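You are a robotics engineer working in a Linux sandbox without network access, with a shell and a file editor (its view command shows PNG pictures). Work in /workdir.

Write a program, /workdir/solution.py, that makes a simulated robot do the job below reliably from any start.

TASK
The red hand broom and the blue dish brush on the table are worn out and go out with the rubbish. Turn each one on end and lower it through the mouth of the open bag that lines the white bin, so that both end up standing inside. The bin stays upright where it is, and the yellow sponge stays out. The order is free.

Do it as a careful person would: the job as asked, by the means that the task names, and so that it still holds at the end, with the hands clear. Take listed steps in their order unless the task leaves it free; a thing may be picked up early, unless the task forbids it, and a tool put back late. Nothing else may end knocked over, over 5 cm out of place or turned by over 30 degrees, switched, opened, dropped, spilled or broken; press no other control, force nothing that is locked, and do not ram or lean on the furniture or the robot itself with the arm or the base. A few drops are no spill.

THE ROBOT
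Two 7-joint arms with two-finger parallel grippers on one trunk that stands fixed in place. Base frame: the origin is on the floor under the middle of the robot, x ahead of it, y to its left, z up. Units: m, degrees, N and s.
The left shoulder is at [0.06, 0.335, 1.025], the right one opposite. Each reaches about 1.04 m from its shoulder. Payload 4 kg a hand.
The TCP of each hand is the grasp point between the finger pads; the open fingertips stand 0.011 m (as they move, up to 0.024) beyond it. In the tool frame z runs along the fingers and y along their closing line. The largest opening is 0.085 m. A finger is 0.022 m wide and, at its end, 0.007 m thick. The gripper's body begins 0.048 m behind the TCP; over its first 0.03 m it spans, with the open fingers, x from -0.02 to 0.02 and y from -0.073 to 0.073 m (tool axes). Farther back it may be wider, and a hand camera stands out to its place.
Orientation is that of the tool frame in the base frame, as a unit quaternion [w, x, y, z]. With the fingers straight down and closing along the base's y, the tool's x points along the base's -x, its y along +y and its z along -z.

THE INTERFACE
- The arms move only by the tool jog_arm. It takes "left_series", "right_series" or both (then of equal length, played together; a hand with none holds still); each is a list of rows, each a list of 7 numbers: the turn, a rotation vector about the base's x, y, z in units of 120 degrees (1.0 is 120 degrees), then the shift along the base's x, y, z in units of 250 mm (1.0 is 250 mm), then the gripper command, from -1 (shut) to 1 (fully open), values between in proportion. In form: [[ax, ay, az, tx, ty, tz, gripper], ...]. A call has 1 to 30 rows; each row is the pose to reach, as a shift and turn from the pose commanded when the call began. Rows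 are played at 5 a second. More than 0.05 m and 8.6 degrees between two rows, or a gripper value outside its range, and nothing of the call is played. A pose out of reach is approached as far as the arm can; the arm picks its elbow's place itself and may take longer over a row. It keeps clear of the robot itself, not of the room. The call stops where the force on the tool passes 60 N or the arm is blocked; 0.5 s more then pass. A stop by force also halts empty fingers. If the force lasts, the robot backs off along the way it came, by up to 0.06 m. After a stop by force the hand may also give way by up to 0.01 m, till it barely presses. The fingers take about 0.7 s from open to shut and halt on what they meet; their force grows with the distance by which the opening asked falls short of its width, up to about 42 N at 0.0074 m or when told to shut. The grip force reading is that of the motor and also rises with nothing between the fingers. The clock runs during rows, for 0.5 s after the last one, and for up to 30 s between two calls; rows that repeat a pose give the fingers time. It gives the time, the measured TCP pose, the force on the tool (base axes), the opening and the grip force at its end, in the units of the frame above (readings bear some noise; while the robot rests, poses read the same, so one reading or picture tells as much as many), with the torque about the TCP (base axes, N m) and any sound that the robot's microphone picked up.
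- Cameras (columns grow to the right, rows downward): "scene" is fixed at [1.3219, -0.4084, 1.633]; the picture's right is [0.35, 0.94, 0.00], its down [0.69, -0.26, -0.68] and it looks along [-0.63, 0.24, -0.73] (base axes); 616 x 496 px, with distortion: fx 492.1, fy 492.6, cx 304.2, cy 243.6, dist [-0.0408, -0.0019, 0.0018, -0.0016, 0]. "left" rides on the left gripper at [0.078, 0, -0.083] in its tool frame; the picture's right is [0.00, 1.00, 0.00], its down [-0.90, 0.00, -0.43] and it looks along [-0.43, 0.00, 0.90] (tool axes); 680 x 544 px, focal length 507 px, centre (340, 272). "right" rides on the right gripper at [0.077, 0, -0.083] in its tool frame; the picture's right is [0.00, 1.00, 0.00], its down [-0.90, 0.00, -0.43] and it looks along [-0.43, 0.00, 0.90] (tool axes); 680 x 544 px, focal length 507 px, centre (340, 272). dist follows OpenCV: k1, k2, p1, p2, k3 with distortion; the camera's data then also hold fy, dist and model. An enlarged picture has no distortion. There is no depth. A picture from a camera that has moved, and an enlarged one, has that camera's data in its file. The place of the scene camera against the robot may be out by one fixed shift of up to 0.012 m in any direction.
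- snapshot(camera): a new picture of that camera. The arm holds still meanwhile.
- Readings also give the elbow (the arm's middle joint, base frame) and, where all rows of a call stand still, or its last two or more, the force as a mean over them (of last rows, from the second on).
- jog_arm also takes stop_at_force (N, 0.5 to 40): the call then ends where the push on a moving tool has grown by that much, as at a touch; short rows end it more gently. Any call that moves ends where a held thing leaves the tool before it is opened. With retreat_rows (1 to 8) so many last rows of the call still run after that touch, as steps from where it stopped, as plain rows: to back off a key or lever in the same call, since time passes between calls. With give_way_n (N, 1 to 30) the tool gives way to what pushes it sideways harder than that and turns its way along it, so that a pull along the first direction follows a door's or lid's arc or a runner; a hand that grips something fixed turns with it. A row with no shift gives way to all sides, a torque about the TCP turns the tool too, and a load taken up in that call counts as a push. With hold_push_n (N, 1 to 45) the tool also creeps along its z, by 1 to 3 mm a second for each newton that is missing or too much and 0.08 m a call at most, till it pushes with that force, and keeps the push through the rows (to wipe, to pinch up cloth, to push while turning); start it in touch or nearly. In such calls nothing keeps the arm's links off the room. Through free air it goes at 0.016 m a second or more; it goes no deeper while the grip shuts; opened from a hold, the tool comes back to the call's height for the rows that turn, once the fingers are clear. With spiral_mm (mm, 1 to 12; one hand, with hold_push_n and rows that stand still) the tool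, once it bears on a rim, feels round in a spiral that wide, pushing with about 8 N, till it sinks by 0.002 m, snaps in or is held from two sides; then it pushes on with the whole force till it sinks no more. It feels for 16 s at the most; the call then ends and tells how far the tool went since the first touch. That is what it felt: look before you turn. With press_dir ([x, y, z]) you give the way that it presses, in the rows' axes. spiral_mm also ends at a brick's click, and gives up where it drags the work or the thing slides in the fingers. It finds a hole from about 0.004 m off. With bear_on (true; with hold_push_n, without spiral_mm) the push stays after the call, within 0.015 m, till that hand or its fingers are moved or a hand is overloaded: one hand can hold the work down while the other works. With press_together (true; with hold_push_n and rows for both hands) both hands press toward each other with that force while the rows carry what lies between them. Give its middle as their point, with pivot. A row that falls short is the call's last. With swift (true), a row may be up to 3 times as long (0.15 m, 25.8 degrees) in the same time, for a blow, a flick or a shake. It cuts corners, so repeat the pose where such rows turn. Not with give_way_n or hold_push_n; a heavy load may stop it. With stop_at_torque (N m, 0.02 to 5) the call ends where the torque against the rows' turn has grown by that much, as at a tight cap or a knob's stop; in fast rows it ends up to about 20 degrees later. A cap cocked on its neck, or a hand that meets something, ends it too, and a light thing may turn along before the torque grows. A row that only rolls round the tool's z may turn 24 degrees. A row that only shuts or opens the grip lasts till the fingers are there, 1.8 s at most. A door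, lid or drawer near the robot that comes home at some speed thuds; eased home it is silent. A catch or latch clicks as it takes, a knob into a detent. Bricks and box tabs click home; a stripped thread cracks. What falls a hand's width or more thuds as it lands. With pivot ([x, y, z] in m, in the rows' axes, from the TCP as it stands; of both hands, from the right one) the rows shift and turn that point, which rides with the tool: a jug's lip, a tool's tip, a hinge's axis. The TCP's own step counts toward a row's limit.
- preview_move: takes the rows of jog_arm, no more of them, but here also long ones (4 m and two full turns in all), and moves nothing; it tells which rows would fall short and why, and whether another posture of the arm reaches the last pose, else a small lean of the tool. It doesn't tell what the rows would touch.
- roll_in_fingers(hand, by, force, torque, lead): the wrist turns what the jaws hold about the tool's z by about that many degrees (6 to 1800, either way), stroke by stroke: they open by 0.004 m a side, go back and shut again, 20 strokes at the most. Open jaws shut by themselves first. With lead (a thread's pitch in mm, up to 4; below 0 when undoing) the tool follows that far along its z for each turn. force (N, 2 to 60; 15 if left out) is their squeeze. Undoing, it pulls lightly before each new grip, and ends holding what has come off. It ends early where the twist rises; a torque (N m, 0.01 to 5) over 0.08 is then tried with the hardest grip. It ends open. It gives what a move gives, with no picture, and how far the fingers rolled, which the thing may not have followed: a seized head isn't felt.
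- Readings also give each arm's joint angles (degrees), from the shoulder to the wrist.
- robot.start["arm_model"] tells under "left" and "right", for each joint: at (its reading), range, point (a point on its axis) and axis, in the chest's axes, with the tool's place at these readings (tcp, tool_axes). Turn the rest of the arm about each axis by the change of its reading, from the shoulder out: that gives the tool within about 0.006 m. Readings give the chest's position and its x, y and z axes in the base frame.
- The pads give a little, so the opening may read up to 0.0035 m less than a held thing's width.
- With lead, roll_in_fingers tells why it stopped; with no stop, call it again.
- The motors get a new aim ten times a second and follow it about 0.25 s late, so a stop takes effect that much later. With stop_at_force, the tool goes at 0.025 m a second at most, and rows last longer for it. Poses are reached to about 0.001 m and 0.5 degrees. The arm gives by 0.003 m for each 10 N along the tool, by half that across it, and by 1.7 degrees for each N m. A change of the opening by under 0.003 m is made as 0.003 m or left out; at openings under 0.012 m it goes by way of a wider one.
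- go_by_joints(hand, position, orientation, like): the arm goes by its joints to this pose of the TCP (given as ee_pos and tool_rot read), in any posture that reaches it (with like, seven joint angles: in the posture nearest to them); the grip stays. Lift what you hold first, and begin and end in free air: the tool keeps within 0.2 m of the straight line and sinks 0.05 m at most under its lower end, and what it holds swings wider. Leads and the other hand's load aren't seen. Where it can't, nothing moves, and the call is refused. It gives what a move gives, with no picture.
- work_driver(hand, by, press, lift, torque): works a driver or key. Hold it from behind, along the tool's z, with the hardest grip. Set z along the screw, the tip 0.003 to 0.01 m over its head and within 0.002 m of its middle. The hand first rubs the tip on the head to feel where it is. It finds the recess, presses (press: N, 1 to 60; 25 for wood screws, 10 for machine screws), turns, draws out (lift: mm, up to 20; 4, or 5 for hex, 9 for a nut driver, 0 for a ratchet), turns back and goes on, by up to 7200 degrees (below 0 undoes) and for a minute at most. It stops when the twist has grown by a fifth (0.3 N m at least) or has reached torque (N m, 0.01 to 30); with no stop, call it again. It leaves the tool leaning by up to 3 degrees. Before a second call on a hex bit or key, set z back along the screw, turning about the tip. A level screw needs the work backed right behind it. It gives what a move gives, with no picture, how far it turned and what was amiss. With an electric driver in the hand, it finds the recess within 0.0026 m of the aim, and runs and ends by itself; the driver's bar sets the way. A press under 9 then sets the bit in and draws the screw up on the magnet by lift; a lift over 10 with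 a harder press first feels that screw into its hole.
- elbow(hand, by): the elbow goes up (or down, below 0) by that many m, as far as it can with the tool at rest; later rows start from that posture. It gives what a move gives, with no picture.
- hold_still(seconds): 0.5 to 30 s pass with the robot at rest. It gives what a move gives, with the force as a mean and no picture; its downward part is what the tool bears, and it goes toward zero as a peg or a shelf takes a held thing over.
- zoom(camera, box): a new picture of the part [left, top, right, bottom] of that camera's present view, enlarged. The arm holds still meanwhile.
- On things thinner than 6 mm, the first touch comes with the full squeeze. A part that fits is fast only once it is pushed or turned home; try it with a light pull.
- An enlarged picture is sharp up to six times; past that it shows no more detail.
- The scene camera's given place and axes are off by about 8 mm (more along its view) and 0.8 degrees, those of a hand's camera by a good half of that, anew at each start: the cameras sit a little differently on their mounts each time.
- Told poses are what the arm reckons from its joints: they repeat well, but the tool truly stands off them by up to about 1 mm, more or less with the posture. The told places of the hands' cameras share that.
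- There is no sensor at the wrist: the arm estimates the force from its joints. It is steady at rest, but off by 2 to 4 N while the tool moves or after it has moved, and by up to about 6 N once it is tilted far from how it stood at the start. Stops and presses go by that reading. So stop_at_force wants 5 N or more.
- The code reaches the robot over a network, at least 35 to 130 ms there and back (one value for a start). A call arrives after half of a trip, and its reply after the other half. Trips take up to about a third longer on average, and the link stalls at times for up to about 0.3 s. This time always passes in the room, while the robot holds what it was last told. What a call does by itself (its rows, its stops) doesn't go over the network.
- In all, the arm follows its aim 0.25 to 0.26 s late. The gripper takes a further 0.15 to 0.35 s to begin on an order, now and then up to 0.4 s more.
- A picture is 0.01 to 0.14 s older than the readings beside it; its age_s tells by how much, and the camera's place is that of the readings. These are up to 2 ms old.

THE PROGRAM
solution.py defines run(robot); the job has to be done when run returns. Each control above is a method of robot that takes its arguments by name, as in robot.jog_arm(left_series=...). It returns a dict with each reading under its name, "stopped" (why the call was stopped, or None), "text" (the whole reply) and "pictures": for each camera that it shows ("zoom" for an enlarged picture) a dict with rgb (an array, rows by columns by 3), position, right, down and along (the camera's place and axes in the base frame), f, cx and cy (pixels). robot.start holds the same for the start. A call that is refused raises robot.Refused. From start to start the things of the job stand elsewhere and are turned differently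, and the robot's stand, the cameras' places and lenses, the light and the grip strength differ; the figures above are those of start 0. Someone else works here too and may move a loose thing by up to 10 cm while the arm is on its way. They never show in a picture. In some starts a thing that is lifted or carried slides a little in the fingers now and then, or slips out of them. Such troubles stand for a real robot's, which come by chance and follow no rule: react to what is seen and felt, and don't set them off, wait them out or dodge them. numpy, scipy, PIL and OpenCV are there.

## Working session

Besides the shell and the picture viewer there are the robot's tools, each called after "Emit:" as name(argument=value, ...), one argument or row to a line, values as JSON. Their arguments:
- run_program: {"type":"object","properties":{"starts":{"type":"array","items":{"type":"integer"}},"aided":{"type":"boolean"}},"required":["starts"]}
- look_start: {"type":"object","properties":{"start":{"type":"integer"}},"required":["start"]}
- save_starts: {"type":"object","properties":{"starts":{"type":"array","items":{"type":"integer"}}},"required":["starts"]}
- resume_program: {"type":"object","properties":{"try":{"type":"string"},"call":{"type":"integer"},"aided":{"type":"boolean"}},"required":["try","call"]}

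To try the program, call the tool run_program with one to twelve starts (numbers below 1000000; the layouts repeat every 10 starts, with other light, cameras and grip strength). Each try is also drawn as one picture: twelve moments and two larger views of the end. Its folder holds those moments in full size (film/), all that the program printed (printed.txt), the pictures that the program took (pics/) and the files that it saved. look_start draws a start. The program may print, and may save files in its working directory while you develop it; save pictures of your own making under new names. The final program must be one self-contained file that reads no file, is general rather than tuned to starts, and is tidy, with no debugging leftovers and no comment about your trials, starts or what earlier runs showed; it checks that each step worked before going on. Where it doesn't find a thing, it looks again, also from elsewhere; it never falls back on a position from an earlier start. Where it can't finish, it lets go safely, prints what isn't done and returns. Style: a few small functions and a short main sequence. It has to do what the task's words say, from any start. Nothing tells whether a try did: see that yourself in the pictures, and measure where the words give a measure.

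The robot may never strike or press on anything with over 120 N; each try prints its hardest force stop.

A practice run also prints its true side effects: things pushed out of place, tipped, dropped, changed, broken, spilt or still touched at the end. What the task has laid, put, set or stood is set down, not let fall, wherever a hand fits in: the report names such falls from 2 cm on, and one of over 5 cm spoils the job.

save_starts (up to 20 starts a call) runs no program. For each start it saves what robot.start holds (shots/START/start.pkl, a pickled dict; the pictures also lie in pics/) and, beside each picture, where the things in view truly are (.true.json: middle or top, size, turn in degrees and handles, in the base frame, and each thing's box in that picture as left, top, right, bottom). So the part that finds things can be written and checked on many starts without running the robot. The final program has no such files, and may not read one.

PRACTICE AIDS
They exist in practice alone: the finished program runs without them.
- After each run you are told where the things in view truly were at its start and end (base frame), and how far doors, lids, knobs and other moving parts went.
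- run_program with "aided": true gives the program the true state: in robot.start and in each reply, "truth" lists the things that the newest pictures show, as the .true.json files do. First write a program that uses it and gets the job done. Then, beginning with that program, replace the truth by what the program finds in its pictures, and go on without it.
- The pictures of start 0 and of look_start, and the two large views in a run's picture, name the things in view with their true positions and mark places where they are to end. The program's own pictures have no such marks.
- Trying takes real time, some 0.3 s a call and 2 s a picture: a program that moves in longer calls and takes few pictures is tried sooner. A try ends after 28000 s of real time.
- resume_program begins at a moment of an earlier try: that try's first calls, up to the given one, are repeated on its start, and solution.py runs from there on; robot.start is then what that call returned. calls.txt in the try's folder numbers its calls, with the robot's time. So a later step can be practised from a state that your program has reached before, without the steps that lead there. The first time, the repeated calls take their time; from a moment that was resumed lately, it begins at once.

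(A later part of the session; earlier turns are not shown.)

```bash
cd /workdir/runs; for s in 6 13; do echo "=== $s"; cut -c1-260 023_start$s/log.txt | head -50; done
```

```text
=== 6
[ 15  26.0] bin 3 [ 0.775  0.    90.732] clarity 24 err [0. 0.] 0.7
[ 15  26.0] 1 table dish brush [ 0.733 -0.413  0.77 ] yaw  -38 tilt   0 lean 90 cost 17 cov 1.00 marg 10.8 | err [-2  5  0] true yaw -38 tilt 0
[ 15  26.0] 2 table hand broom [0.667 0.6   0.789] yaw -115 tilt   0 lean 90 cost 9 cov 1.00 marg 14.0 | err [-2  4  0] true yaw -116 tilt 0
[ 15  26.0] insertion left drop 0.000 cost 0.037 gaps 0.015 0.025 cont 0.945 q [ 16  61 -18  32  -7  55  34] corner [ 0.851 -0.109] foot [ 0.776 -0.041] z 0.976
[ 15  26.0] insertion right drop 0.000 cost 0.037 gaps 0.015 0.025 cont 0.945 q [ 16  62 -18  32  -7  56  36] corner [0.849 0.111] foot [0.775 0.042] z 0.976
[ 21  39.0] bin 3 [ 0.766  0.001 85.876] clarity 13 err [-9.  1.] -4.1
[ 21  39.0] 3 table dish brush [ 0.724 -0.41   0.77 ] yaw  -38 tilt   0 lean 90 cost 7 cov 1.00 marg 12.8 | err [-11   8   0] true yaw -38 tilt 0
[ 27  45.6] 4 hand alpha -48 tcp [-97.   0.   5.] -> alpha -46 tcp [-90.   0.   1.] w [(0.0246, 26.5)] [ 0.718 -0.407  0.771] yaw  -39 tilt   2 lean 88 cost 18 cov 1.00 marg 26.1 | err [-17  10   1] true yaw -38 tilt 0 !!ERR
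[ 31  48.3] 5 hand alpha -46 tcp [-90.   0.   1.] -> alpha -46 tcp [-84.   0.   1.] w [(0.0246, 26.6)] [ 0.695 -0.389  0.881] yaw  -38 tilt   3 lean 87 cost 16 cov 1.00 marg 25.6 | err [-22  14   1] true yaw -38 tilt 0 !!ERR
[ 31  48.3] insertion right drop 0.000 cost 0.038 gaps 0.015 0.028 cont 0.945 q [ 17  64 -16  28  -7  59  35] corner [0.849 0.111] foot [0.772 0.039] z 0.963
[ 36  59.1] 6 hand alpha -46 tcp [-84.   0.   1.] -> None w [(0.0246, 26.7)] NONE cover 0.30 truth [0.757, -0.007, 1.245]
[ 36  59.1] bin 3 [ 0.771 -0.    87.897] clarity 23 err [-4. -0.] -2.1
[ 36  59.1] insertion right drop 0.000 cost 0.038 gaps 0.015 0.028 cont 0.945 q [ 17  64 -16  28  -7  59  35] corner [0.849 0.111] foot [0.772 0.039] z 0.963
[ 41  80.0] stopped: jog_arm stopped in row 2 (right hand): the force on the tool changed by as much as was asked; the commanded pose now lies on the row's line, as far along as t
[ 44  80.0] 7 hand alpha -46 tcp [-84.   0.   1.] -> alpha -23 tcp [-85.   0.   5.] w [(0.0246, 26.6)] [0.812 0.085 0.906] yaw   60 tilt 103 lean 13 cost 7 cov 0.86 marg 10.9 | err [26 35 27] true yaw -136 tilt 77 !!ERR
[ 46  86.8] PRINT the dish brush was held up over the bottom
[ 52  95.4] bin 3 [ 0.775 -0.    90.751] clarity 24 err [-0. -0.] 0.8
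[ 52  95.4] 8 table dish brush [ 0.614 -0.364  0.77 ] yaw -172 tilt   0 lean 90 cost 41 cov 0.98 marg 0.8 | err [ 123   -6 -480] true yaw 5 tilt 92 !!ERR
[ 52  95.4] 9 table hand broom [0.666 0.6   0.789] yaw -115 tilt   0 lean 90 cost 9 cov 1.00 marg 13.6 | err [-3  4  0] true yaw -116 tilt 0
[ 52  95.4] insertion left drop 0.000 cost 0.037 gaps 0.015 0.025 cont 0.945 q [ 16  61 -17  33  -7  54  34] corner [ 0.851 -0.109] foot [ 0.775 -0.042] z 0.976
[ 52  95.4] insertion right drop 0.000 cost 0.037 gaps 0.015 0.025 cont 0.945 q [ 16  62 -18  32  -7  55  36] corner [0.848 0.111] foot [0.774 0.042] z 0.976
[ 52  95.4] turning ('right', array([ 0.6  , -0.366,  0.781]), array([ 0.698, -0.393,  0.781]))
[ 58 108.2] bin 3 [ 0.767  0.001 87.398] clarity 13 err [-8.  1.] -2.6
[ 58 108.2] 10 table dish brush NONE cover 0.06 truth [0.134, -0.426, 0.013]
[ 58 108.2] PRINT the dish brush is out of sight
[ 63 115.7] bin 3 [ 0.775  0.    90.82 ] clarity 24 err [0. 0.] 0.8
[ 63 115.7] 11 table dish brush NONE cover 0.27 truth [0.134, -0.426, 0.013]
[ 63 115.7] 12 table hand broom [0.668 0.601 0.789] yaw -115 tilt   0 lean 90 cost 7 cov 1.00 marg 16.0 | err [-1  5  0] true yaw -116 tilt 0
[ 69 124.9] 13 inbin dish brush NONE cover 1.00
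[ 76 136.9] bin 6 [ 0.774  0.001 90.688] clarity 27 err [-1.  1.] 0.7
[ 76 136.9] 14 table dish brush NONE cover 0.27
[ 76 136.9] 15 table hand broom [0.667 0.6   0.789] yaw -115 tilt   0 lean 90 cost 16 cov 1.00 marg 29.4 | err [-2  4  0] true yaw -116 tilt 0
[ 84 155.0] 16 inbin dish brush NONE cover 1.00
[ 91 164.2] bin 9 [ 0.775  0.002 90.619] clarity 62 err [-0.  2.] 0.6
[ 91 164.2] 17 table dish brush NONE cover 0.27
[ 91 164.2] 18 table hand broom [0.666 0.6   0.789] yaw -115 tilt   0 lean 90 cost 22 cov 1.00 marg 35.9 | err [-3  4  0] true yaw -116 tilt 0
[ 99 182.3] 19 inbin dish brush NONE cover 1.00
[ 99 182.3] PRINT the dish brush was not found
[104 188.0] bin 3 [ 0.775  0.    90.53 ] clarity 24 err [0. 0.] 0.5
[104 188.0] 20 table dish brush NONE cover 0.22
[104 188.0] 21 table hand broom [0.667 0.6   0.789] yaw -115 tilt   0 lean 90 cost 7 cov 1.00 marg 14.9 | err [-2  4  0] true yaw -116 tilt 0
[110 198.2] 22 inbin dish brush NONE cover 1.00
[117 210.1] bin 6 [ 0.774  0.001 90.456] clarity 27 err [-1.  1.] 0.5
[117 210.1] 23 table dish brush NONE cover 0.22
[117 210.1] 24 table hand broom [0.667 0.6   0.789] yaw -115 tilt   0 lean 90 cost 16 cov 1.00 marg 29.1 | err [-2  4  0] true yaw -116 tilt 0
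[125 227.2] 25 inbin dish brush NONE cover 1.00
[132 236.3] bin 9 [ 0.775  0.001 90.425] clarity 61 err [-0.  1.] 0.4
[132 236.3] 26 table dish brush NONE cover 0.22
[132 236.3] 27 table hand broom [0.667 0.599 0.789] yaw -115 tilt   0 lean 90 cost 22 cov 1.00 marg 36.3 | err [-2  3  0] true yaw -116 tilt 0
[140 254.6] 28 inbin dish brush NONE cover 1.00
=== 13
[ 14  23.4] bin 3 [ 0.714  0.137 -0.753] clarity 22 err [-1. -6.] -0.8
[ 14  23.4] 1 table dish brush [ 0.728 -0.362  0.77 ] yaw   -5 tilt   0 lean 90 cost 3 cov 1.00 marg 7.4 | err [-3  2  0] true yaw -5 tilt 0
[ 14  23.4] 2 table hand broom [0.747 0.441 0.789] yaw  -31 tilt   0 lean 90 cost 6 cov 1.00 marg 12.0 | err [ 6 -2  0] true yaw -30 tilt 0
[ 14  23.4] insertion left drop 0.000 cost 0.037 gaps 0.015 0.025 cont 0.945 q [  1  44 -21  69   1  32  25] corner [0.823 0.06 ] foot [0.756 0.136] z 0.976
[ 14  23.4] insertion right drop 0.000 cost 0.037 gaps 0.015 0.025 cont 0.945 q [35 61  2 30  0 49  2] corner [0.825 0.21 ] foot [0.756 0.136] z 0.976
[ 21  37.2] bin 3 [ 0.714  0.137 -1.241] clarity 21 err [-1. -6.] -1.2
[ 21  37.2] 3 table dish brush [ 0.724 -0.362  0.77 ] yaw   -5 tilt   0 lean 90 cost 2 cov 1.00 marg 8.0 | err [-7  2  0] true yaw -5 tilt 0
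[ 27  43.1] 4 hand alpha -48 tcp [-97.   0.   5.] -> alpha -48 tcp [-97.  -0.   5.] w [(0.0245, 35.6)] [ 0.724 -0.362  0.77 ] yaw   -5 tilt   1 lean 89 cost 4 cov 1.00 marg 18.7 | err [-7  2  0] true yaw -6 tilt 0
[ 31  45.5] 5 hand alpha -48 tcp [-97.  -0.   5.] -> alpha -47 tcp [-93.  -0.   4.] w [(0.0245, 35.8)] [ 0.697 -0.359  0.882] yaw   -6 tilt   1 lean 89 cost 8 cov 1.00 marg 18.0 | err [-11   2   2] true yaw -6 tilt 1
[ 31  45.5] insertion right drop 0.000 cost 0.038 gaps 0.015 0.026 cont 0.945 q [35 62  1 28  0 51  2] corner [0.825 0.21 ] foot [0.755 0.135] z 0.972
[ 37  58.5] 6 hand alpha -47 tcp [-93.  -0.   4.] -> alpha -46 tcp [-94.  -0.   4.] w [(0.0245, 36.2)] [0.701 0.126 1.27 ] yaw   35 tilt 100 lean 10 cost 10 cov 1.00 marg 103.5 | err [-3 -1  9] true yaw 37 tilt 100
[ 37  58.5] bin 3 [ 0.712  0.139 -0.854] clarity 28 err [-3. -4.] -0.9
[ 37  58.5] insertion right drop 0.000 cost 0.037 gaps 0.015 0.026 cont 0.945 q [34 63  0 25 -1 54  3] corner [0.825 0.21 ] foot [0.755 0.136] z 0.973
[ 42  79.0] stopped: jog_arm stopped in row 2 (right hand): the force on the tool changed by as much as was asked; the commanded pose now lies on the row's line, as far along as t
[ 45  79.0] 7 hand alpha -46 tcp [-94.  -0.   4.] -> None w [(0.0245, 35.7)] NONE cover 0.39 truth [0.774, 0.155, 0.879]
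[ 47  85.6] PRINT the dish brush was held up over the bottom
[ 52  92.6] bin 3 [ 0.714  0.137 -0.836] clarity 22 err [-1. -6.] -0.8
[ 52  92.6] 8 table dish brush [ 0.602 -0.309  0.77 ] yaw    3 tilt   0 lean 90 cost 36 cov 0.64 marg 0.8 | err [ 108   50 -469] true yaw 13 tilt 95 !!ERR
[ 52  92.6] 9 table hand broom [0.746 0.44  0.789] yaw  -30 tilt   0 lean 90 cost 5 cov 1.00 marg 13.1 | err [ 5 -3  0] true yaw -30 tilt 0
[ 52  92.6] insertion left drop 0.000 cost 0.037 gaps 0.015 0.025 cont 0.945 q [  1  44 -21  69   0  32  26] corner [0.823 0.06 ] foot [0.756 0.136] z 0.976
[ 52  92.6] insertion right drop 0.000 cost 0.037 gaps 0.015 0.025 cont 0.945 q [35 61  2 30  0 49  1] corner [0.825 0.21 ] foot [0.756 0.136] z 0.976
[ 59 108.3] bin 3 [ 0.714  0.137 -1.256] clarity 21 err [-1. -6.] -1.3
[ 59 108.3] 10 table dish brush NONE cover 0.12 truth [0.108, -0.477, 0.012]
[ 59 108.3] PRINT the dish brush is out of sight
[ 65 119.2] bin 3 [ 0.714  0.137 -0.813] clarity 22 err [-1. -6.] -0.8
[ 65 119.2] 11 table dish brush NONE cover 0.15 truth [0.108, -0.477, 0.012]
[ 65 119.2] 12 table hand broom [0.746 0.44  0.789] yaw  -30 tilt   0 lean 90 cost 5 cov 1.00 marg 13.2 | err [ 5 -3  0] true yaw -30 tilt 0
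[ 71 126.7] 13 inbin dish brush NONE cover 1.00 truth [0.108, -0.477, 0.012]
[ 78 136.1] bin 6 [ 0.713  0.136 -0.833] clarity 32 err [-2. -7.] -0.8
[ 78 136.1] 14 table dish brush NONE cover 0.15 truth [0.108, -0.477, 0.012]
[ 78 136.1] 15 table hand broom [0.745 0.44  0.789] yaw  -30 tilt   0 lean 90 cost 11 cov 1.00 marg 25.6 | err [ 4 -3  0] true yaw -30 tilt 0
[ 86 150.5] 16 inbin dish brush NONE cover 1.00 truth [0.108, -0.477, 0.012]
[ 93 159.3] bin 9 [ 0.714  0.137 -0.402] clarity 63 err [-1. -6.] -0.4
[ 93 159.3] 17 table dish brush NONE cover 0.15 truth [0.108, -0.477, 0.012]
[ 93 159.3] 18 table hand broom [0.745 0.44  0.789] yaw  -30 tilt   0 lean 90 cost 15 cov 1.00 marg 36.9 | err [ 4 -3  0] true yaw -30 tilt 0
[101 176.1] 19 inbin dish brush NONE cover 1.00 truth [0.108, -0.477, 0.012]
[101 176.1] PRINT the dish brush was not found
[106 180.7] bin 3 [ 0.714  0.137 -0.802] clarity 22 err [-1. -6.] -0.8
[106 180.7] 20 table dish brush NONE cover 0.14 truth [0.108, -0.477, 0.012]
[106 180.7] 21 table hand broom [0.747 0.441 0.789] yaw  -31 tilt   0 lean 90 cost 6 cov 1.00 marg 13.0 | err [ 6 -2  0] true yaw -30 tilt 0
[112 188.1] 22 inbin dish brush NONE cover 1.00 truth [0.108, -0.477, 0.012]
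[119 197.6] bin 6 [ 0.713  0.136 -0.734] clarity 32 err [-2. -7.] -0.7
[119 197.6] 23 table dish brush NONE cover 0.14 truth [0.108, -0.477, 0.012]
[119 197.6] 24 table hand broom [0.745 0.44  0.789] yaw  -30 tilt   0 lean 90 cost 11 cov 1.00 marg 25.2 | err [ 4 -3  0] true yaw -30 tilt 0
[127 213.2] 25 inbin dish brush NONE cover 1.00 truth [0.108, -0.477, 0.012]
[134 222.4] bin 9 [ 0.714  0.137 -0.312] clarity 62 err [-1. -6.] -0.3
[134 222.4] 26 table dish brush NONE cover 0.15 truth [0.108, -0.477, 0.012]
[134 222.4] 27 table hand broom [0.745 0.44  0.789] yaw  -30 tilt   0 lean 90 cost 16 cov 1.00 marg 36.8 | err [ 4 -3  0] true yaw -30 tilt 0
[142 240.0] 28 inbin dish brush NONE cover 1.00 truth [0.108, -0.477, 0.012]
[142 240.0] PRINT the dish brush was not found
```

```bash
cd /workdir/runs; for s in 0 2; do echo "=== $s"; cut -c1-300 023_start$s/log.txt | head -60; done
```

```text
=== 0
[ 12  24.2] bin 3 [ 0.75  -0.262 84.729] clarity 19 err [ 0. -1.] -3.3
[ 12  24.2] 1 table dish brush [ 0.701 -0.54   0.77 ] yaw  -34 tilt   0 lean 90 cost 4 cov 1.00 marg 6.6 | err [1 2 0] true yaw -34 tilt 0
[ 12  24.2] 2 table hand broom [0.683 0.072 0.789] yaw   58 tilt   0 lean 90 cost 7 cov 1.00 marg 21.8 | err [4 2 0] true yaw 58 tilt 0
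[ 12  24.2] insertion left drop 0.063 cost 0.293 gaps 0.000 0.004 cont 0.945 q [ 32  67 -16  18 -10  49  40] corner [ 0.686 -0.145] foot [ 0.793 -0.268] z 1.036
[ 12  24.2] insertion right drop 0.000 cost 0.038 gaps 0.015 0.025 cont 0.945 q [-16  51 -35  61  -3  47  48] corner [ 0.835 -0.159] foot [ 0.754 -0.221] z 0.976
[ 18  38.9] bin 3 [ 0.779 -0.276 94.062] clarity 4 err [ 29. -15.] 6.1
[ 18  38.9] 3 table dish brush [ 0.696 -0.538  0.77 ] yaw  -34 tilt   0 lean 90 cost 3 cov 1.00 marg 7.6 | err [-4  4  0] true yaw -34 tilt 0
[ 24  45.5] 4 hand alpha -48 tcp [-97.   0.   5.] -> alpha -47 tcp [-99.  -0.   7.] w [(0.0248, 41.9)] [ 0.698 -0.539  0.766] yaw  -35 tilt   2 lean 88 cost 7 cov 1.00 marg 18.4 | err [-3  2 -4] true yaw -35 tilt 0
[ 28  48.0] 5 hand alpha -47 tcp [-99.  -0.   7.] -> alpha -48 tcp [-102.   -0.    8.] w [(0.0248, 41.3)] [ 0.68  -0.527  0.878] yaw  -34 tilt   1 lean 90 cost 6 cov 1.00 marg 20.2 | err [-1  0 -3] true yaw -34 tilt 0
[ 28  48.0] insertion right drop 0.000 cost 0.036 gaps 0.015 0.024 cont 0.945 q [-15  50 -33  61  -3  46  47] corner [ 0.835 -0.159] foot [ 0.756 -0.219] z 0.981
[ 35  61.5] 6 hand alpha -48 tcp [-102.   -0.    8.] -> alpha -44 tcp [-101.   -0.    7.] w [(0.0244, 41.8)] [ 0.739 -0.252  1.274] yaw   10 tilt 104 lean 15 cost 9 cov 0.92 marg 104.3 | err [1 2 3] true yaw 10 tilt 104
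[ 35  61.5] bin 3 [  0.737  -0.232 173.537] clarity 11 err [-13.  29.] 85.5
[ 35  61.5] insertion right drop 0.000 cost 0.036 gaps 0.017 0.027 cont 0.945 q [-10  47 -26  61  -1  46  37] corner [ 0.835 -0.159] foot [ 0.759 -0.222] z 0.980
[ 40  83.1] stopped: jog_arm stopped in row 3 (right hand): the force on the tool changed by as much as was asked; the commanded pose now lies on the row's line, as far along as t
[ 42  83.1] release at [ 0.79  -0.196  0.984] F [0.0, 2.0, 0.4] {'dish': ([0.781, -0.203, 0.879], -144.0, 81, [[0.793, -0.193, 0.943]])}
[ 45  85.6] released {'dish': ([0.795, -0.187, 0.877], -137.0, 71, [[0.814, -0.168, 0.936]])}
[ 54  99.9] 7 inbin dish brush [ 0.798 -0.186  0.876] yaw -138 tilt  72 lean 18 cost 3 cov 0.97 marg 0.1 | err [ 3  1 -1] true yaw -137 tilt 71
[ 59 104.2] bin 3 [ 0.751 -0.262 84.601] clarity 19 err [ 1. -1.] -3.4
[ 59 104.2] 8 table hand broom [0.683 0.072 0.789] yaw   58 tilt   0 lean 90 cost 8 cov 1.00 marg 20.6 | err [4 2 0] true yaw 58 tilt 0
[ 59 104.2] insertion left drop 0.077 cost 0.325 gaps 0.003 0.003 cont 0.026 q [ 55  63  66  20 -42  67 -25] corner [ 0.836 -0.159] foot [ 0.698 -0.206] z 1.082
[ 59 104.2] insertion right drop 0.000 cost 0.035 gaps 0.018 0.013 cont 0.056 q [ 31  53  39  52  11  64 -72] corner [ 0.815 -0.378] foot [ 0.759 -0.304] z 1.006
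[ 65 116.4] bin 3 [ 0.778 -0.265 91.605] clarity 4 err [28. -4.] 3.6
[ 65 116.4] 9 table hand broom [0.679 0.07  0.789] yaw   58 tilt   0 lean 90 cost 10 cov 1.00 marg 17.6 | err [0 0 0] true yaw 58 tilt 0
[ 71 123.2] 10 hand alpha -54 tcp [-106.   -0.   20.] -> alpha -53 tcp [-106.    0.   21.] w [(0.0216, 42.1)] [0.679 0.071 0.788] yaw   58 tilt   1 lean 90 cost 10 cov 1.00 marg 103.9 | err [ 0  1 -1] true yaw 58 tilt 0
[ 75 125.9] 11 hand alpha -53 tcp [-106.    0.   21.] -> alpha -54 tcp [-105.    0.   21.] w [(0.0216, 41.8)] [0.666 0.052 0.9  ] yaw   58 tilt   2 lean 89 cost 6 cov 1.00 marg 107.6 | err [-1  1  0] true yaw 58 tilt 1
[ 75 125.9] insertion right drop 0.000 cost 0.035 gaps 0.018 0.013 cont 0.055 q [ 31  53  39  53  10  63 -71] corner [ 0.815 -0.378] foot [ 0.76  -0.303] z 1.005
[ 76 130.4] stopped: jog_arm stopped in row 10 (right hand): the held thing left the tool; the commanded pose is now the measured one
[ 76 130.4] PRINT the right arm stopped: stopped in row 10 (right hand): the held thing left the tool; the commanded pose is now the measured one
[ 81 136.7] bin 3 [ 0.751 -0.263 84.861] clarity 19 err [ 1. -2.] -3.1
[ 81 136.7] 12 table hand broom NONE cover 1.00 truth [0.309, -0.011, 0.031]
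[ 87 145.1] 13 inbin dish brush [ 0.802 -0.186  0.864] yaw -133 tilt 119 lean 30 cost 3 cov 0.95 marg 0.1 | err [  7   1 -13] true yaw -137 tilt 71
[ 87 145.1] 14 inbin hand broom NONE cover 0.95 truth [0.309, -0.011, 0.031]
[ 94 153.7] bin 6 [ 0.751 -0.263 87.176] clarity 33 err [ 1. -2.] -0.8
[ 94 153.7] 15 table hand broom NONE cover 0.95
[102 167.5] 16 inbin dish brush [ 0.798 -0.186  0.876] yaw -137 tilt  72 lean 18 cost 3 cov 0.97 marg 0.4 | err [ 3  1 -1] true yaw -137 tilt 71
[102 167.5] 17 inbin hand broom NONE cover 0.97 truth [0.31, -0.012, 0.031]
[109 176.7] bin 9 [ 0.751 -0.263 87.035] clarity 53 err [ 1. -2.] -1.0
[109 176.7] 18 table hand broom NONE cover 0.35 truth [0.31, -0.012, 0.031]
[117 191.3] 19 inbin dish brush [ 0.799 -0.186  0.876] yaw -136 tilt  72 lean 18 cost 3 cov 0.98 marg 0.6 | err [ 4  1 -1] true yaw -137 tilt 71
[117 191.3] 20 inbin hand broom NONE cover 0.98 truth [0.31, -0.012, 0.031]
[117 191.3] PRINT the hand broom was not found
[122 195.7] bin 3 [ 0.751 -0.262 84.483] clarity 19 err [ 1. -1.] -3.5
[122 195.7] 21 table hand broom NONE cover 0.98 truth [0.31, -0.012, 0.031]
[128 203.5] 22 inbin dish brush [ 0.798 -0.187  0.877] yaw -137 tilt  73 lean 17 cost 3 cov 0.94 marg 0.0 | err [3 0 0] true yaw -137 tilt 71
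[128 203.5] 23 inbin hand broom NONE cover 0.94 truth [0.311, -0.012, 0.031]
[135 211.9] bin 6 [ 0.751 -0.262 86.145] clarity 32 err [ 1. -1.] -1.9
[135 211.9] 24 table hand broom NONE cover 0.94
[143 226.0] 25 inbin dish brush [ 0.798 -0.186  0.876] yaw -137 tilt  72 lean 18 cost 3 cov 0.93 marg 0.2 | err [ 3  1 -1] true yaw -137 tilt 71
[143 226.0] 26 inbin hand broom NONE cover 0.93 truth [0.311, -0.012, 0.031]
[150 235.3] bin 9 [ 0.751 -0.262 86.98 ] clarity 54 err [ 1. -1.] -1.0
[150 235.3] 27 table hand broom NONE cover 0.93 truth [0.311, -0.013, 0.031]
[158 250.4] 28 inbin dish brush [ 0.799 -0.186  0.876] yaw -137 tilt  72 lean 18 cost 3 cov 0.94 marg 0.2 | err [ 4  1 -1] true yaw -137 tilt 71
[158 250.4] 29 inbin hand broom NONE cover 0.94 truth [0.311, -0.013, 0.031]
[158 250.4] PRINT the hand broom was not found
[163 255.1] bin 3 [ 0.75  -0.262 84.562] clarity 18 err [ 0. -1.] -3.4
[163 255.1] 30 table hand broom NONE cover 0.02 truth [0.312, -0.013, 0.031]
[169 262.7] 31 inbin dish brush [ 0.798 -0.187  0.877] yaw -138 tilt  72 lean 18 cost 3 cov 0.98 marg 0.5 | err [3 0 0] true yaw -137 tilt 71
[169 262.7] 32 inbin hand broom NONE cover 0.98 truth [0.312, -0.013, 0.031]
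[176 272.0] bin 6 [ 0.75  -0.262 86.231] clarity 32 err [ 0. -1.] -1.8
[176 272.0] 33 table hand broom [0.956 0.819 0.789] yaw  -90 tilt   0 lean 90 cost 35 cov 0.50 marg 0.3
=== 2
[ 15  26.5] bin 3 [  0.807   0.075 174.251] clarity 19 err [-5. -4.] -0.7
[ 15  26.5] 1 table dish brush [ 0.748 -0.143  0.77 ] yaw  177 tilt   0 lean 90 cost 7 cov 1.00 marg 12.9 | err [-2  4  0] true yaw 178 tilt 0
[ 15  26.5] 2 table hand broom [0.668 0.433 0.789] yaw -107 tilt   0 lean 90 cost 3 cov 1.00 marg 9.7 | err [-2  2  0] true yaw -107 tilt 0
[ 15  26.5] insertion left drop 0.000 cost 0.037 gaps 0.015 0.025 cont 0.945 q [ 11  62 -14  29  -5  53  30] corner [ 0.909 -0.011] foot [0.848 0.07 ] z 0.976
[ 15  26.5] insertion right drop -0.000 cost 0.043 gaps 0.020 0.021 cont 0.945 q [ 33  68  25  20 -18  51  -1] corner [0.924 0.138] foot [0.854 0.065] z 0.976
[ 15  26.5] turning ('right', array([ 0.733, -0.142,  0.781]), array([ 0.698, -0.244,  0.781]))
[ 21  39.7] bin 3 [ 0.807  0.075 -5.036] clarity 15 err [-5. -4.] -0.0
[ 21  39.7] 3 table dish brush [ 0.747 -0.144  0.77 ] yaw  177 tilt   0 lean 90 cost 6 cov 1.00 marg 6.9 | err [-3  3  0] true yaw 178 tilt 0
[ 26  50.1] PRINT the dish brush is not in the hand
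[ 31  56.6] bin 3 [  0.807   0.075 174.318] clarity 19 err [-5. -4.] -0.7
[ 31  56.6] 4 table dish brush [ 0.724 -0.219  0.77 ] yaw -178 tilt   0 lean 90 cost 6 cov 1.00 marg 11.0 | err [-3  5  0] true yaw -178 tilt 0
[ 31  56.6] 5 table hand broom [0.668 0.433 0.789] yaw -107 tilt   0 lean 90 cost 3 cov 1.00 marg 10.0 | err [-2  2  0] true yaw -107 tilt 0
[ 31  56.6] insertion left drop 0.000 cost 0.037 gaps 0.015 0.025 cont 0.945 q [ 11  62 -14  30  -5  53  30] corner [ 0.909 -0.011] foot [0.848 0.07 ] z 0.976
[ 31  56.6] insertion right drop -0.000 cost 0.043 gaps 0.020 0.021 cont 0.945 q [ 34  68  25  20 -19  51  -1] corner [0.924 0.138] foot [0.854 0.065] z 0.976
[ 31  56.6] turning ('right', array([ 0.709, -0.22 ,  0.781]), array([ 0.697, -0.217,  0.781]))
[ 37  69.0] bin 3 [  0.807   0.075 174.232] clarity 15 err [-5. -4.] -0.8
[ 37  69.0] 6 table dish brush [ 0.731 -0.221  0.77 ] yaw -178 tilt   0 lean 90 cost 7 cov 0.95 marg 1.7 | err [4 3 0] true yaw -178 tilt 0
[ 43  75.8] 7 hand alpha -90 tcp [15.  0. 11.] -> alpha -95 tcp [15. -0. 13.] w [(0.0184, 32.5)] [ 0.73  -0.222  0.767] yaw -178 tilt   5 lean 85 cost 6 cov 0.55 marg 4.4 | err [ 3  1 -3] true yaw -178 tilt 0
[ 47  78.5] 8 hand alpha -95 tcp [15. -0. 13.] -> alpha -95 tcp [16. -0. 10.] w [(0.0184, 33.1)] [ 0.731 -0.222  0.889] yaw -177 tilt   5 lean 85 cost 3 cov 0.53 marg 5.5 | err [5 1 0] true yaw -177 tilt 1
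[ 58  95.8] 9 table dish brush [ 0.691 -0.227  0.77 ] yaw   61 tilt   0 lean 90 cost 6 cov 0.99 marg 13.0 | err [-2 -2  0] true yaw 61 tilt 0
[ 58  95.8] insertion left drop 0.000 cost 0.037 gaps 0.015 0.025 cont 0.945 q [ 11  62 -14  29  -5  53  30] corner [ 0.909 -0.011] foot [0.848 0.071] z 0.976
[ 58  95.8] insertion right drop -0.000 cost 0.043 gaps 0.020 0.020 cont 0.945 q [32 67 13 20 -5 50 -4] corner [0.924 0.138] foot [0.855 0.065] z 0.976
[ 65 104.8] bin 3 [  0.807   0.075 174.314] clarity 15 err [-5. -4.] -0.7
[ 65 104.8] 10 table dish brush [ 0.69  -0.227  0.77 ] yaw   61 tilt   0 lean 90 cost 4 cov 1.00 marg 12.1 | err [-3 -2  0] true yaw 61 tilt 0
[ 71 111.4] 11 hand alpha -48 tcp [-97.   0.   5.] -> alpha -45 tcp [-97.   0.   1.] w [(0.0249, 32.8)] [ 0.689 -0.228  0.769] yaw   61 tilt   3 lean 87 cost 19 cov 1.00 marg 95.0 | err [-4 -3 -1] true yaw 61 tilt 0
[ 75 114.0] 12 hand alpha -45 tcp [-97.   0.   1.] -> alpha -46 tcp [-94.  -0.  -1.] w [(0.0249, 32.5)] [ 0.675 -0.249  0.884] yaw   62 tilt   3 lean 87 cost 19 cov 1.00 marg 22.1 | err [-5 -5  3] true yaw 61 tilt 0
[ 75 114.0] insertion right drop -0.000 cost 0.048 gaps 0.019 0.030 cont 0.945 q [ 32  67  15  20 -11  53  -3] corner [0.924 0.138] foot [0.831 0.074] z 0.973
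[ 80 125.2] 13 hand alpha -46 tcp [-94.  -0.  -1.] -> alpha -47 tcp [-94.  -0.   6.] w [(0.0249, 32.9)] [0.779 0.061 1.271] yaw   34 tilt 102 lean 12 cost 14 cov 1.00 marg 27.3 | err [-1  1  7] true yaw 35 tilt 101
[ 80 125.2] bin 3 [ 0.806  0.075 -4.374] clarity 25 err [-6. -4.] 0.6
[ 80 125.2] insertion right drop -0.000 cost 0.043 gaps 0.019 0.022 cont 0.945 q [ 32  67  16  20 -10  52  -3] corner [0.924 0.138] foot [0.846 0.07 ] z 0.973
[ 85 146.2] stopped: jog_arm stopped in row 3 (right hand): the force on the tool changed by as much as was asked; the commanded pose now lies on the row's line, as far along as t
[ 87 146.2] release at [0.865 0.092 0.979] F [2.3, 0.0, 1.7] {'dish': ([0.864, 0.083, 0.879], -127.0, 84, [[0.874, 0.093, 0.943]])}
[ 90 147.9] released {'dish': ([0.852, 0.1, 0.876], -66.0, 97, [[0.852, 0.102, 0.942]])}
[ 98 160.5] 14 inbin dish brush [0.817 0.105 0.832] yaw  -27 tilt  85 lean 58 cost 8 cov 0.99 marg 4.2 | err [ 2 -5 22] true yaw -32 tilt 106 !!ERR
[103 167.6] bin 3 [  0.807   0.075 174.318] clarity 19 err [-5. -4.] -0.7
[103 167.6] 15 table hand broom [0.668 0.433 0.789] yaw -107 tilt   0 lean 90 cost 3 cov 1.00 marg 9.7 | err [-2  2  0] true yaw -107 tilt 0
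[103 167.6] insertion left drop 0.000 cost 0.044 gaps 0.020 0.014 cont 0.022 q [  6  54 -21  47  -4  42  28] corner [ 0.909 -0.011] foot [0.81  0.054] z 1.005
[103 167.6] insertion right drop 0.001 cost 0.064 gaps 0.009 0.029 cont 0.020 q [ 40  65  31  20  -4  62 -35] corner [ 0.909 -0.011] foot [0.793 0.058] z 1.007
[103 167.6] turning ('left', array([0.681, 0.476, 0.815]), array([0.615, 0.43 , 0.815]))
[110 181.6] bin 3 [  0.802   0.073 174.847] clarity 10 err [-10.  -6.] -0.2
[110 181.6] 16 table hand broom [0.671 0.435 0.789] yaw -107 tilt   0 lean 90 cost 3 cov 0.95 marg 10.5 | err [1 4 0] true yaw -107 tilt 0
[116 188.0] 17 hand alpha -90 tcp [-45.   0.  26.] -> alpha -92 tcp [-46.   0.  26.] w [(0.022, 32.7)] [0.671 0.433 0.79 ] yaw -106 tilt   2 lean 88 cost 5 cov 0.74 marg 6.4 | err [1 2 1] true yaw -106 tilt 0
[120 190.8] 18 hand alpha -92 tcp [-46.   0.  26.] -> alpha -91 tcp [-51.   0.  24.] w [(0.022, 32.3)] [0.67  0.43  0.912] yaw -107 tilt   1 lean 89 cost 7 cov 1.00 marg 107.4 | err [ 0 -3  3] true yaw -107 tilt 0
[124 201.9] stopped: jog_arm stopped in row 1 (left hand): the force on the tool changed by as much as was asked; the commanded pose now lies on the row's line, as far along as th
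[129 205.4] 19 table hand broom [0.661 0.431 0.789] yaw   -0 tilt   0 lean 90 cost 3 cov 1.00 marg 12.0 | err [-3  2  0] true yaw 0 tilt 0
[129 205.4] insertion left drop 0.000 cost 0.044 gaps 0.020 0.014 cont 0.022 q [  6  54 -21  47  -4  42  28] corner [ 0.909 -0.011] foot [0.81  0.054] z 1.005
[129 205.4] insertion right drop 0.001 cost 0.064 gaps 0.009 0.029 cont 0.020 q [ 40  65  33  20  -6  62 -34] corner [ 0.909 -0.011] foot [0.793 0.058] z 1.007
[136 216.6] bin 3 [  0.802   0.073 174.73 ] clarity 10 err [-10.  -6.] -0.3
[136 216.6] 20 table hand broom [0.659 0.431 0.789] yaw   -0 tilt   0 lean 90 cost 4 cov 1.00 marg 8.9 | err [-5  2  0] true yaw 0 tilt 0
[142 223.0] 21 hand alpha -54 tcp [-106.   -0.   20.] -> alpha -51 tcp [-108.   -0.   22.] w [(0.0217, 32.4)] [0.66  0.431 0.783] yaw   -0 tilt   2 lean 88 cost 8 cov 1.00 marg 105.8 | err [-4  1 -6] true yaw -1 tilt 0
[146 226.6] 22 hand alpha -51 tcp [-108.   -0.   22.] -> alpha -51 tcp [-109.   -0.   20.] w [(0.0217, 33.1)] [0.641 0.433 0.895] yaw    1 tilt   3 lean 87 cost 5 cov 1.00 marg 108.9 | err [-2  1 -5] true yaw 0 tilt 1
[146 226.6] insertion left drop 0.000 cost 0.044 gaps 0.021 0.014 cont 0.022 q [  8  56 -17  38  -8  52  33] corner [ 0.909 -0.011] foot [0.811 0.056] z 1.009
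[152 240.6] 23 hand alpha -51 tcp [-109.   -0.   20.] -> alpha -51 tcp [-104.   -0.   21.] w [(0.0217, 33.2)] [0.784 0.076 1.295] yaw  -16 tilt 100 lean 11 cost 8 cov 1.00 marg 7.2 | err [ 2 -4  7] true yaw -9 tilt 98
[152 240.6] bin 3 [  0.805   0.076 174.429] clarity 16 err [-7. -3.] -0.6
[152 240.6] insertion left drop 0.000 cost 0.044 gaps 0.021 0.014 cont 0.022 q [  7  55 -19  42  -5  48  29] corner [ 0.909 -0.011] foot [0.811 0.055] z 1.004
[157 262.2] stopped: jog_arm stopped in row 3 (left hand): the force on the tool changed by as much as was asked; the commanded pose now lies on the row's line, as far along as th
[159 262.2] release at [0.841 0.041 1.007] F [-1.4, -0.2, -1.1] {'hand': ([0.835, 0.04, 0.895], 150.0, 77, [[0.833, 0.046, 0.983]]), 'dish': ([0.815, 0.11, 0.81], -32.0, 106, [[0.76, 0.136, 0.836]])}
[162 264.1] released {'hand': ([0.824, 0.045, 0.894], 146.0, 82, [[0.817, 0.054, 0.982]]), 'dish': ([0.815, 0.11, 0.81], -32.0, 106, [[0.76, 0.136, 0.836]])}
[170 276.5] 24 inbin dish brush [0.792 0.116 0.831] yaw  158 tilt  55 lean 61 cost 11 cov 0.86 marg 0.0 | err [-23   6  21] true yaw -32 tilt 106 !!ERR
[170 276.5] 25 inbin hand broom [0.835 0.051 0.899] yaw -125 tilt  87 lean  4 cost 5 cov 0.95 marg 1.2 | err [14  9  5] true yaw 136 tilt 82
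```

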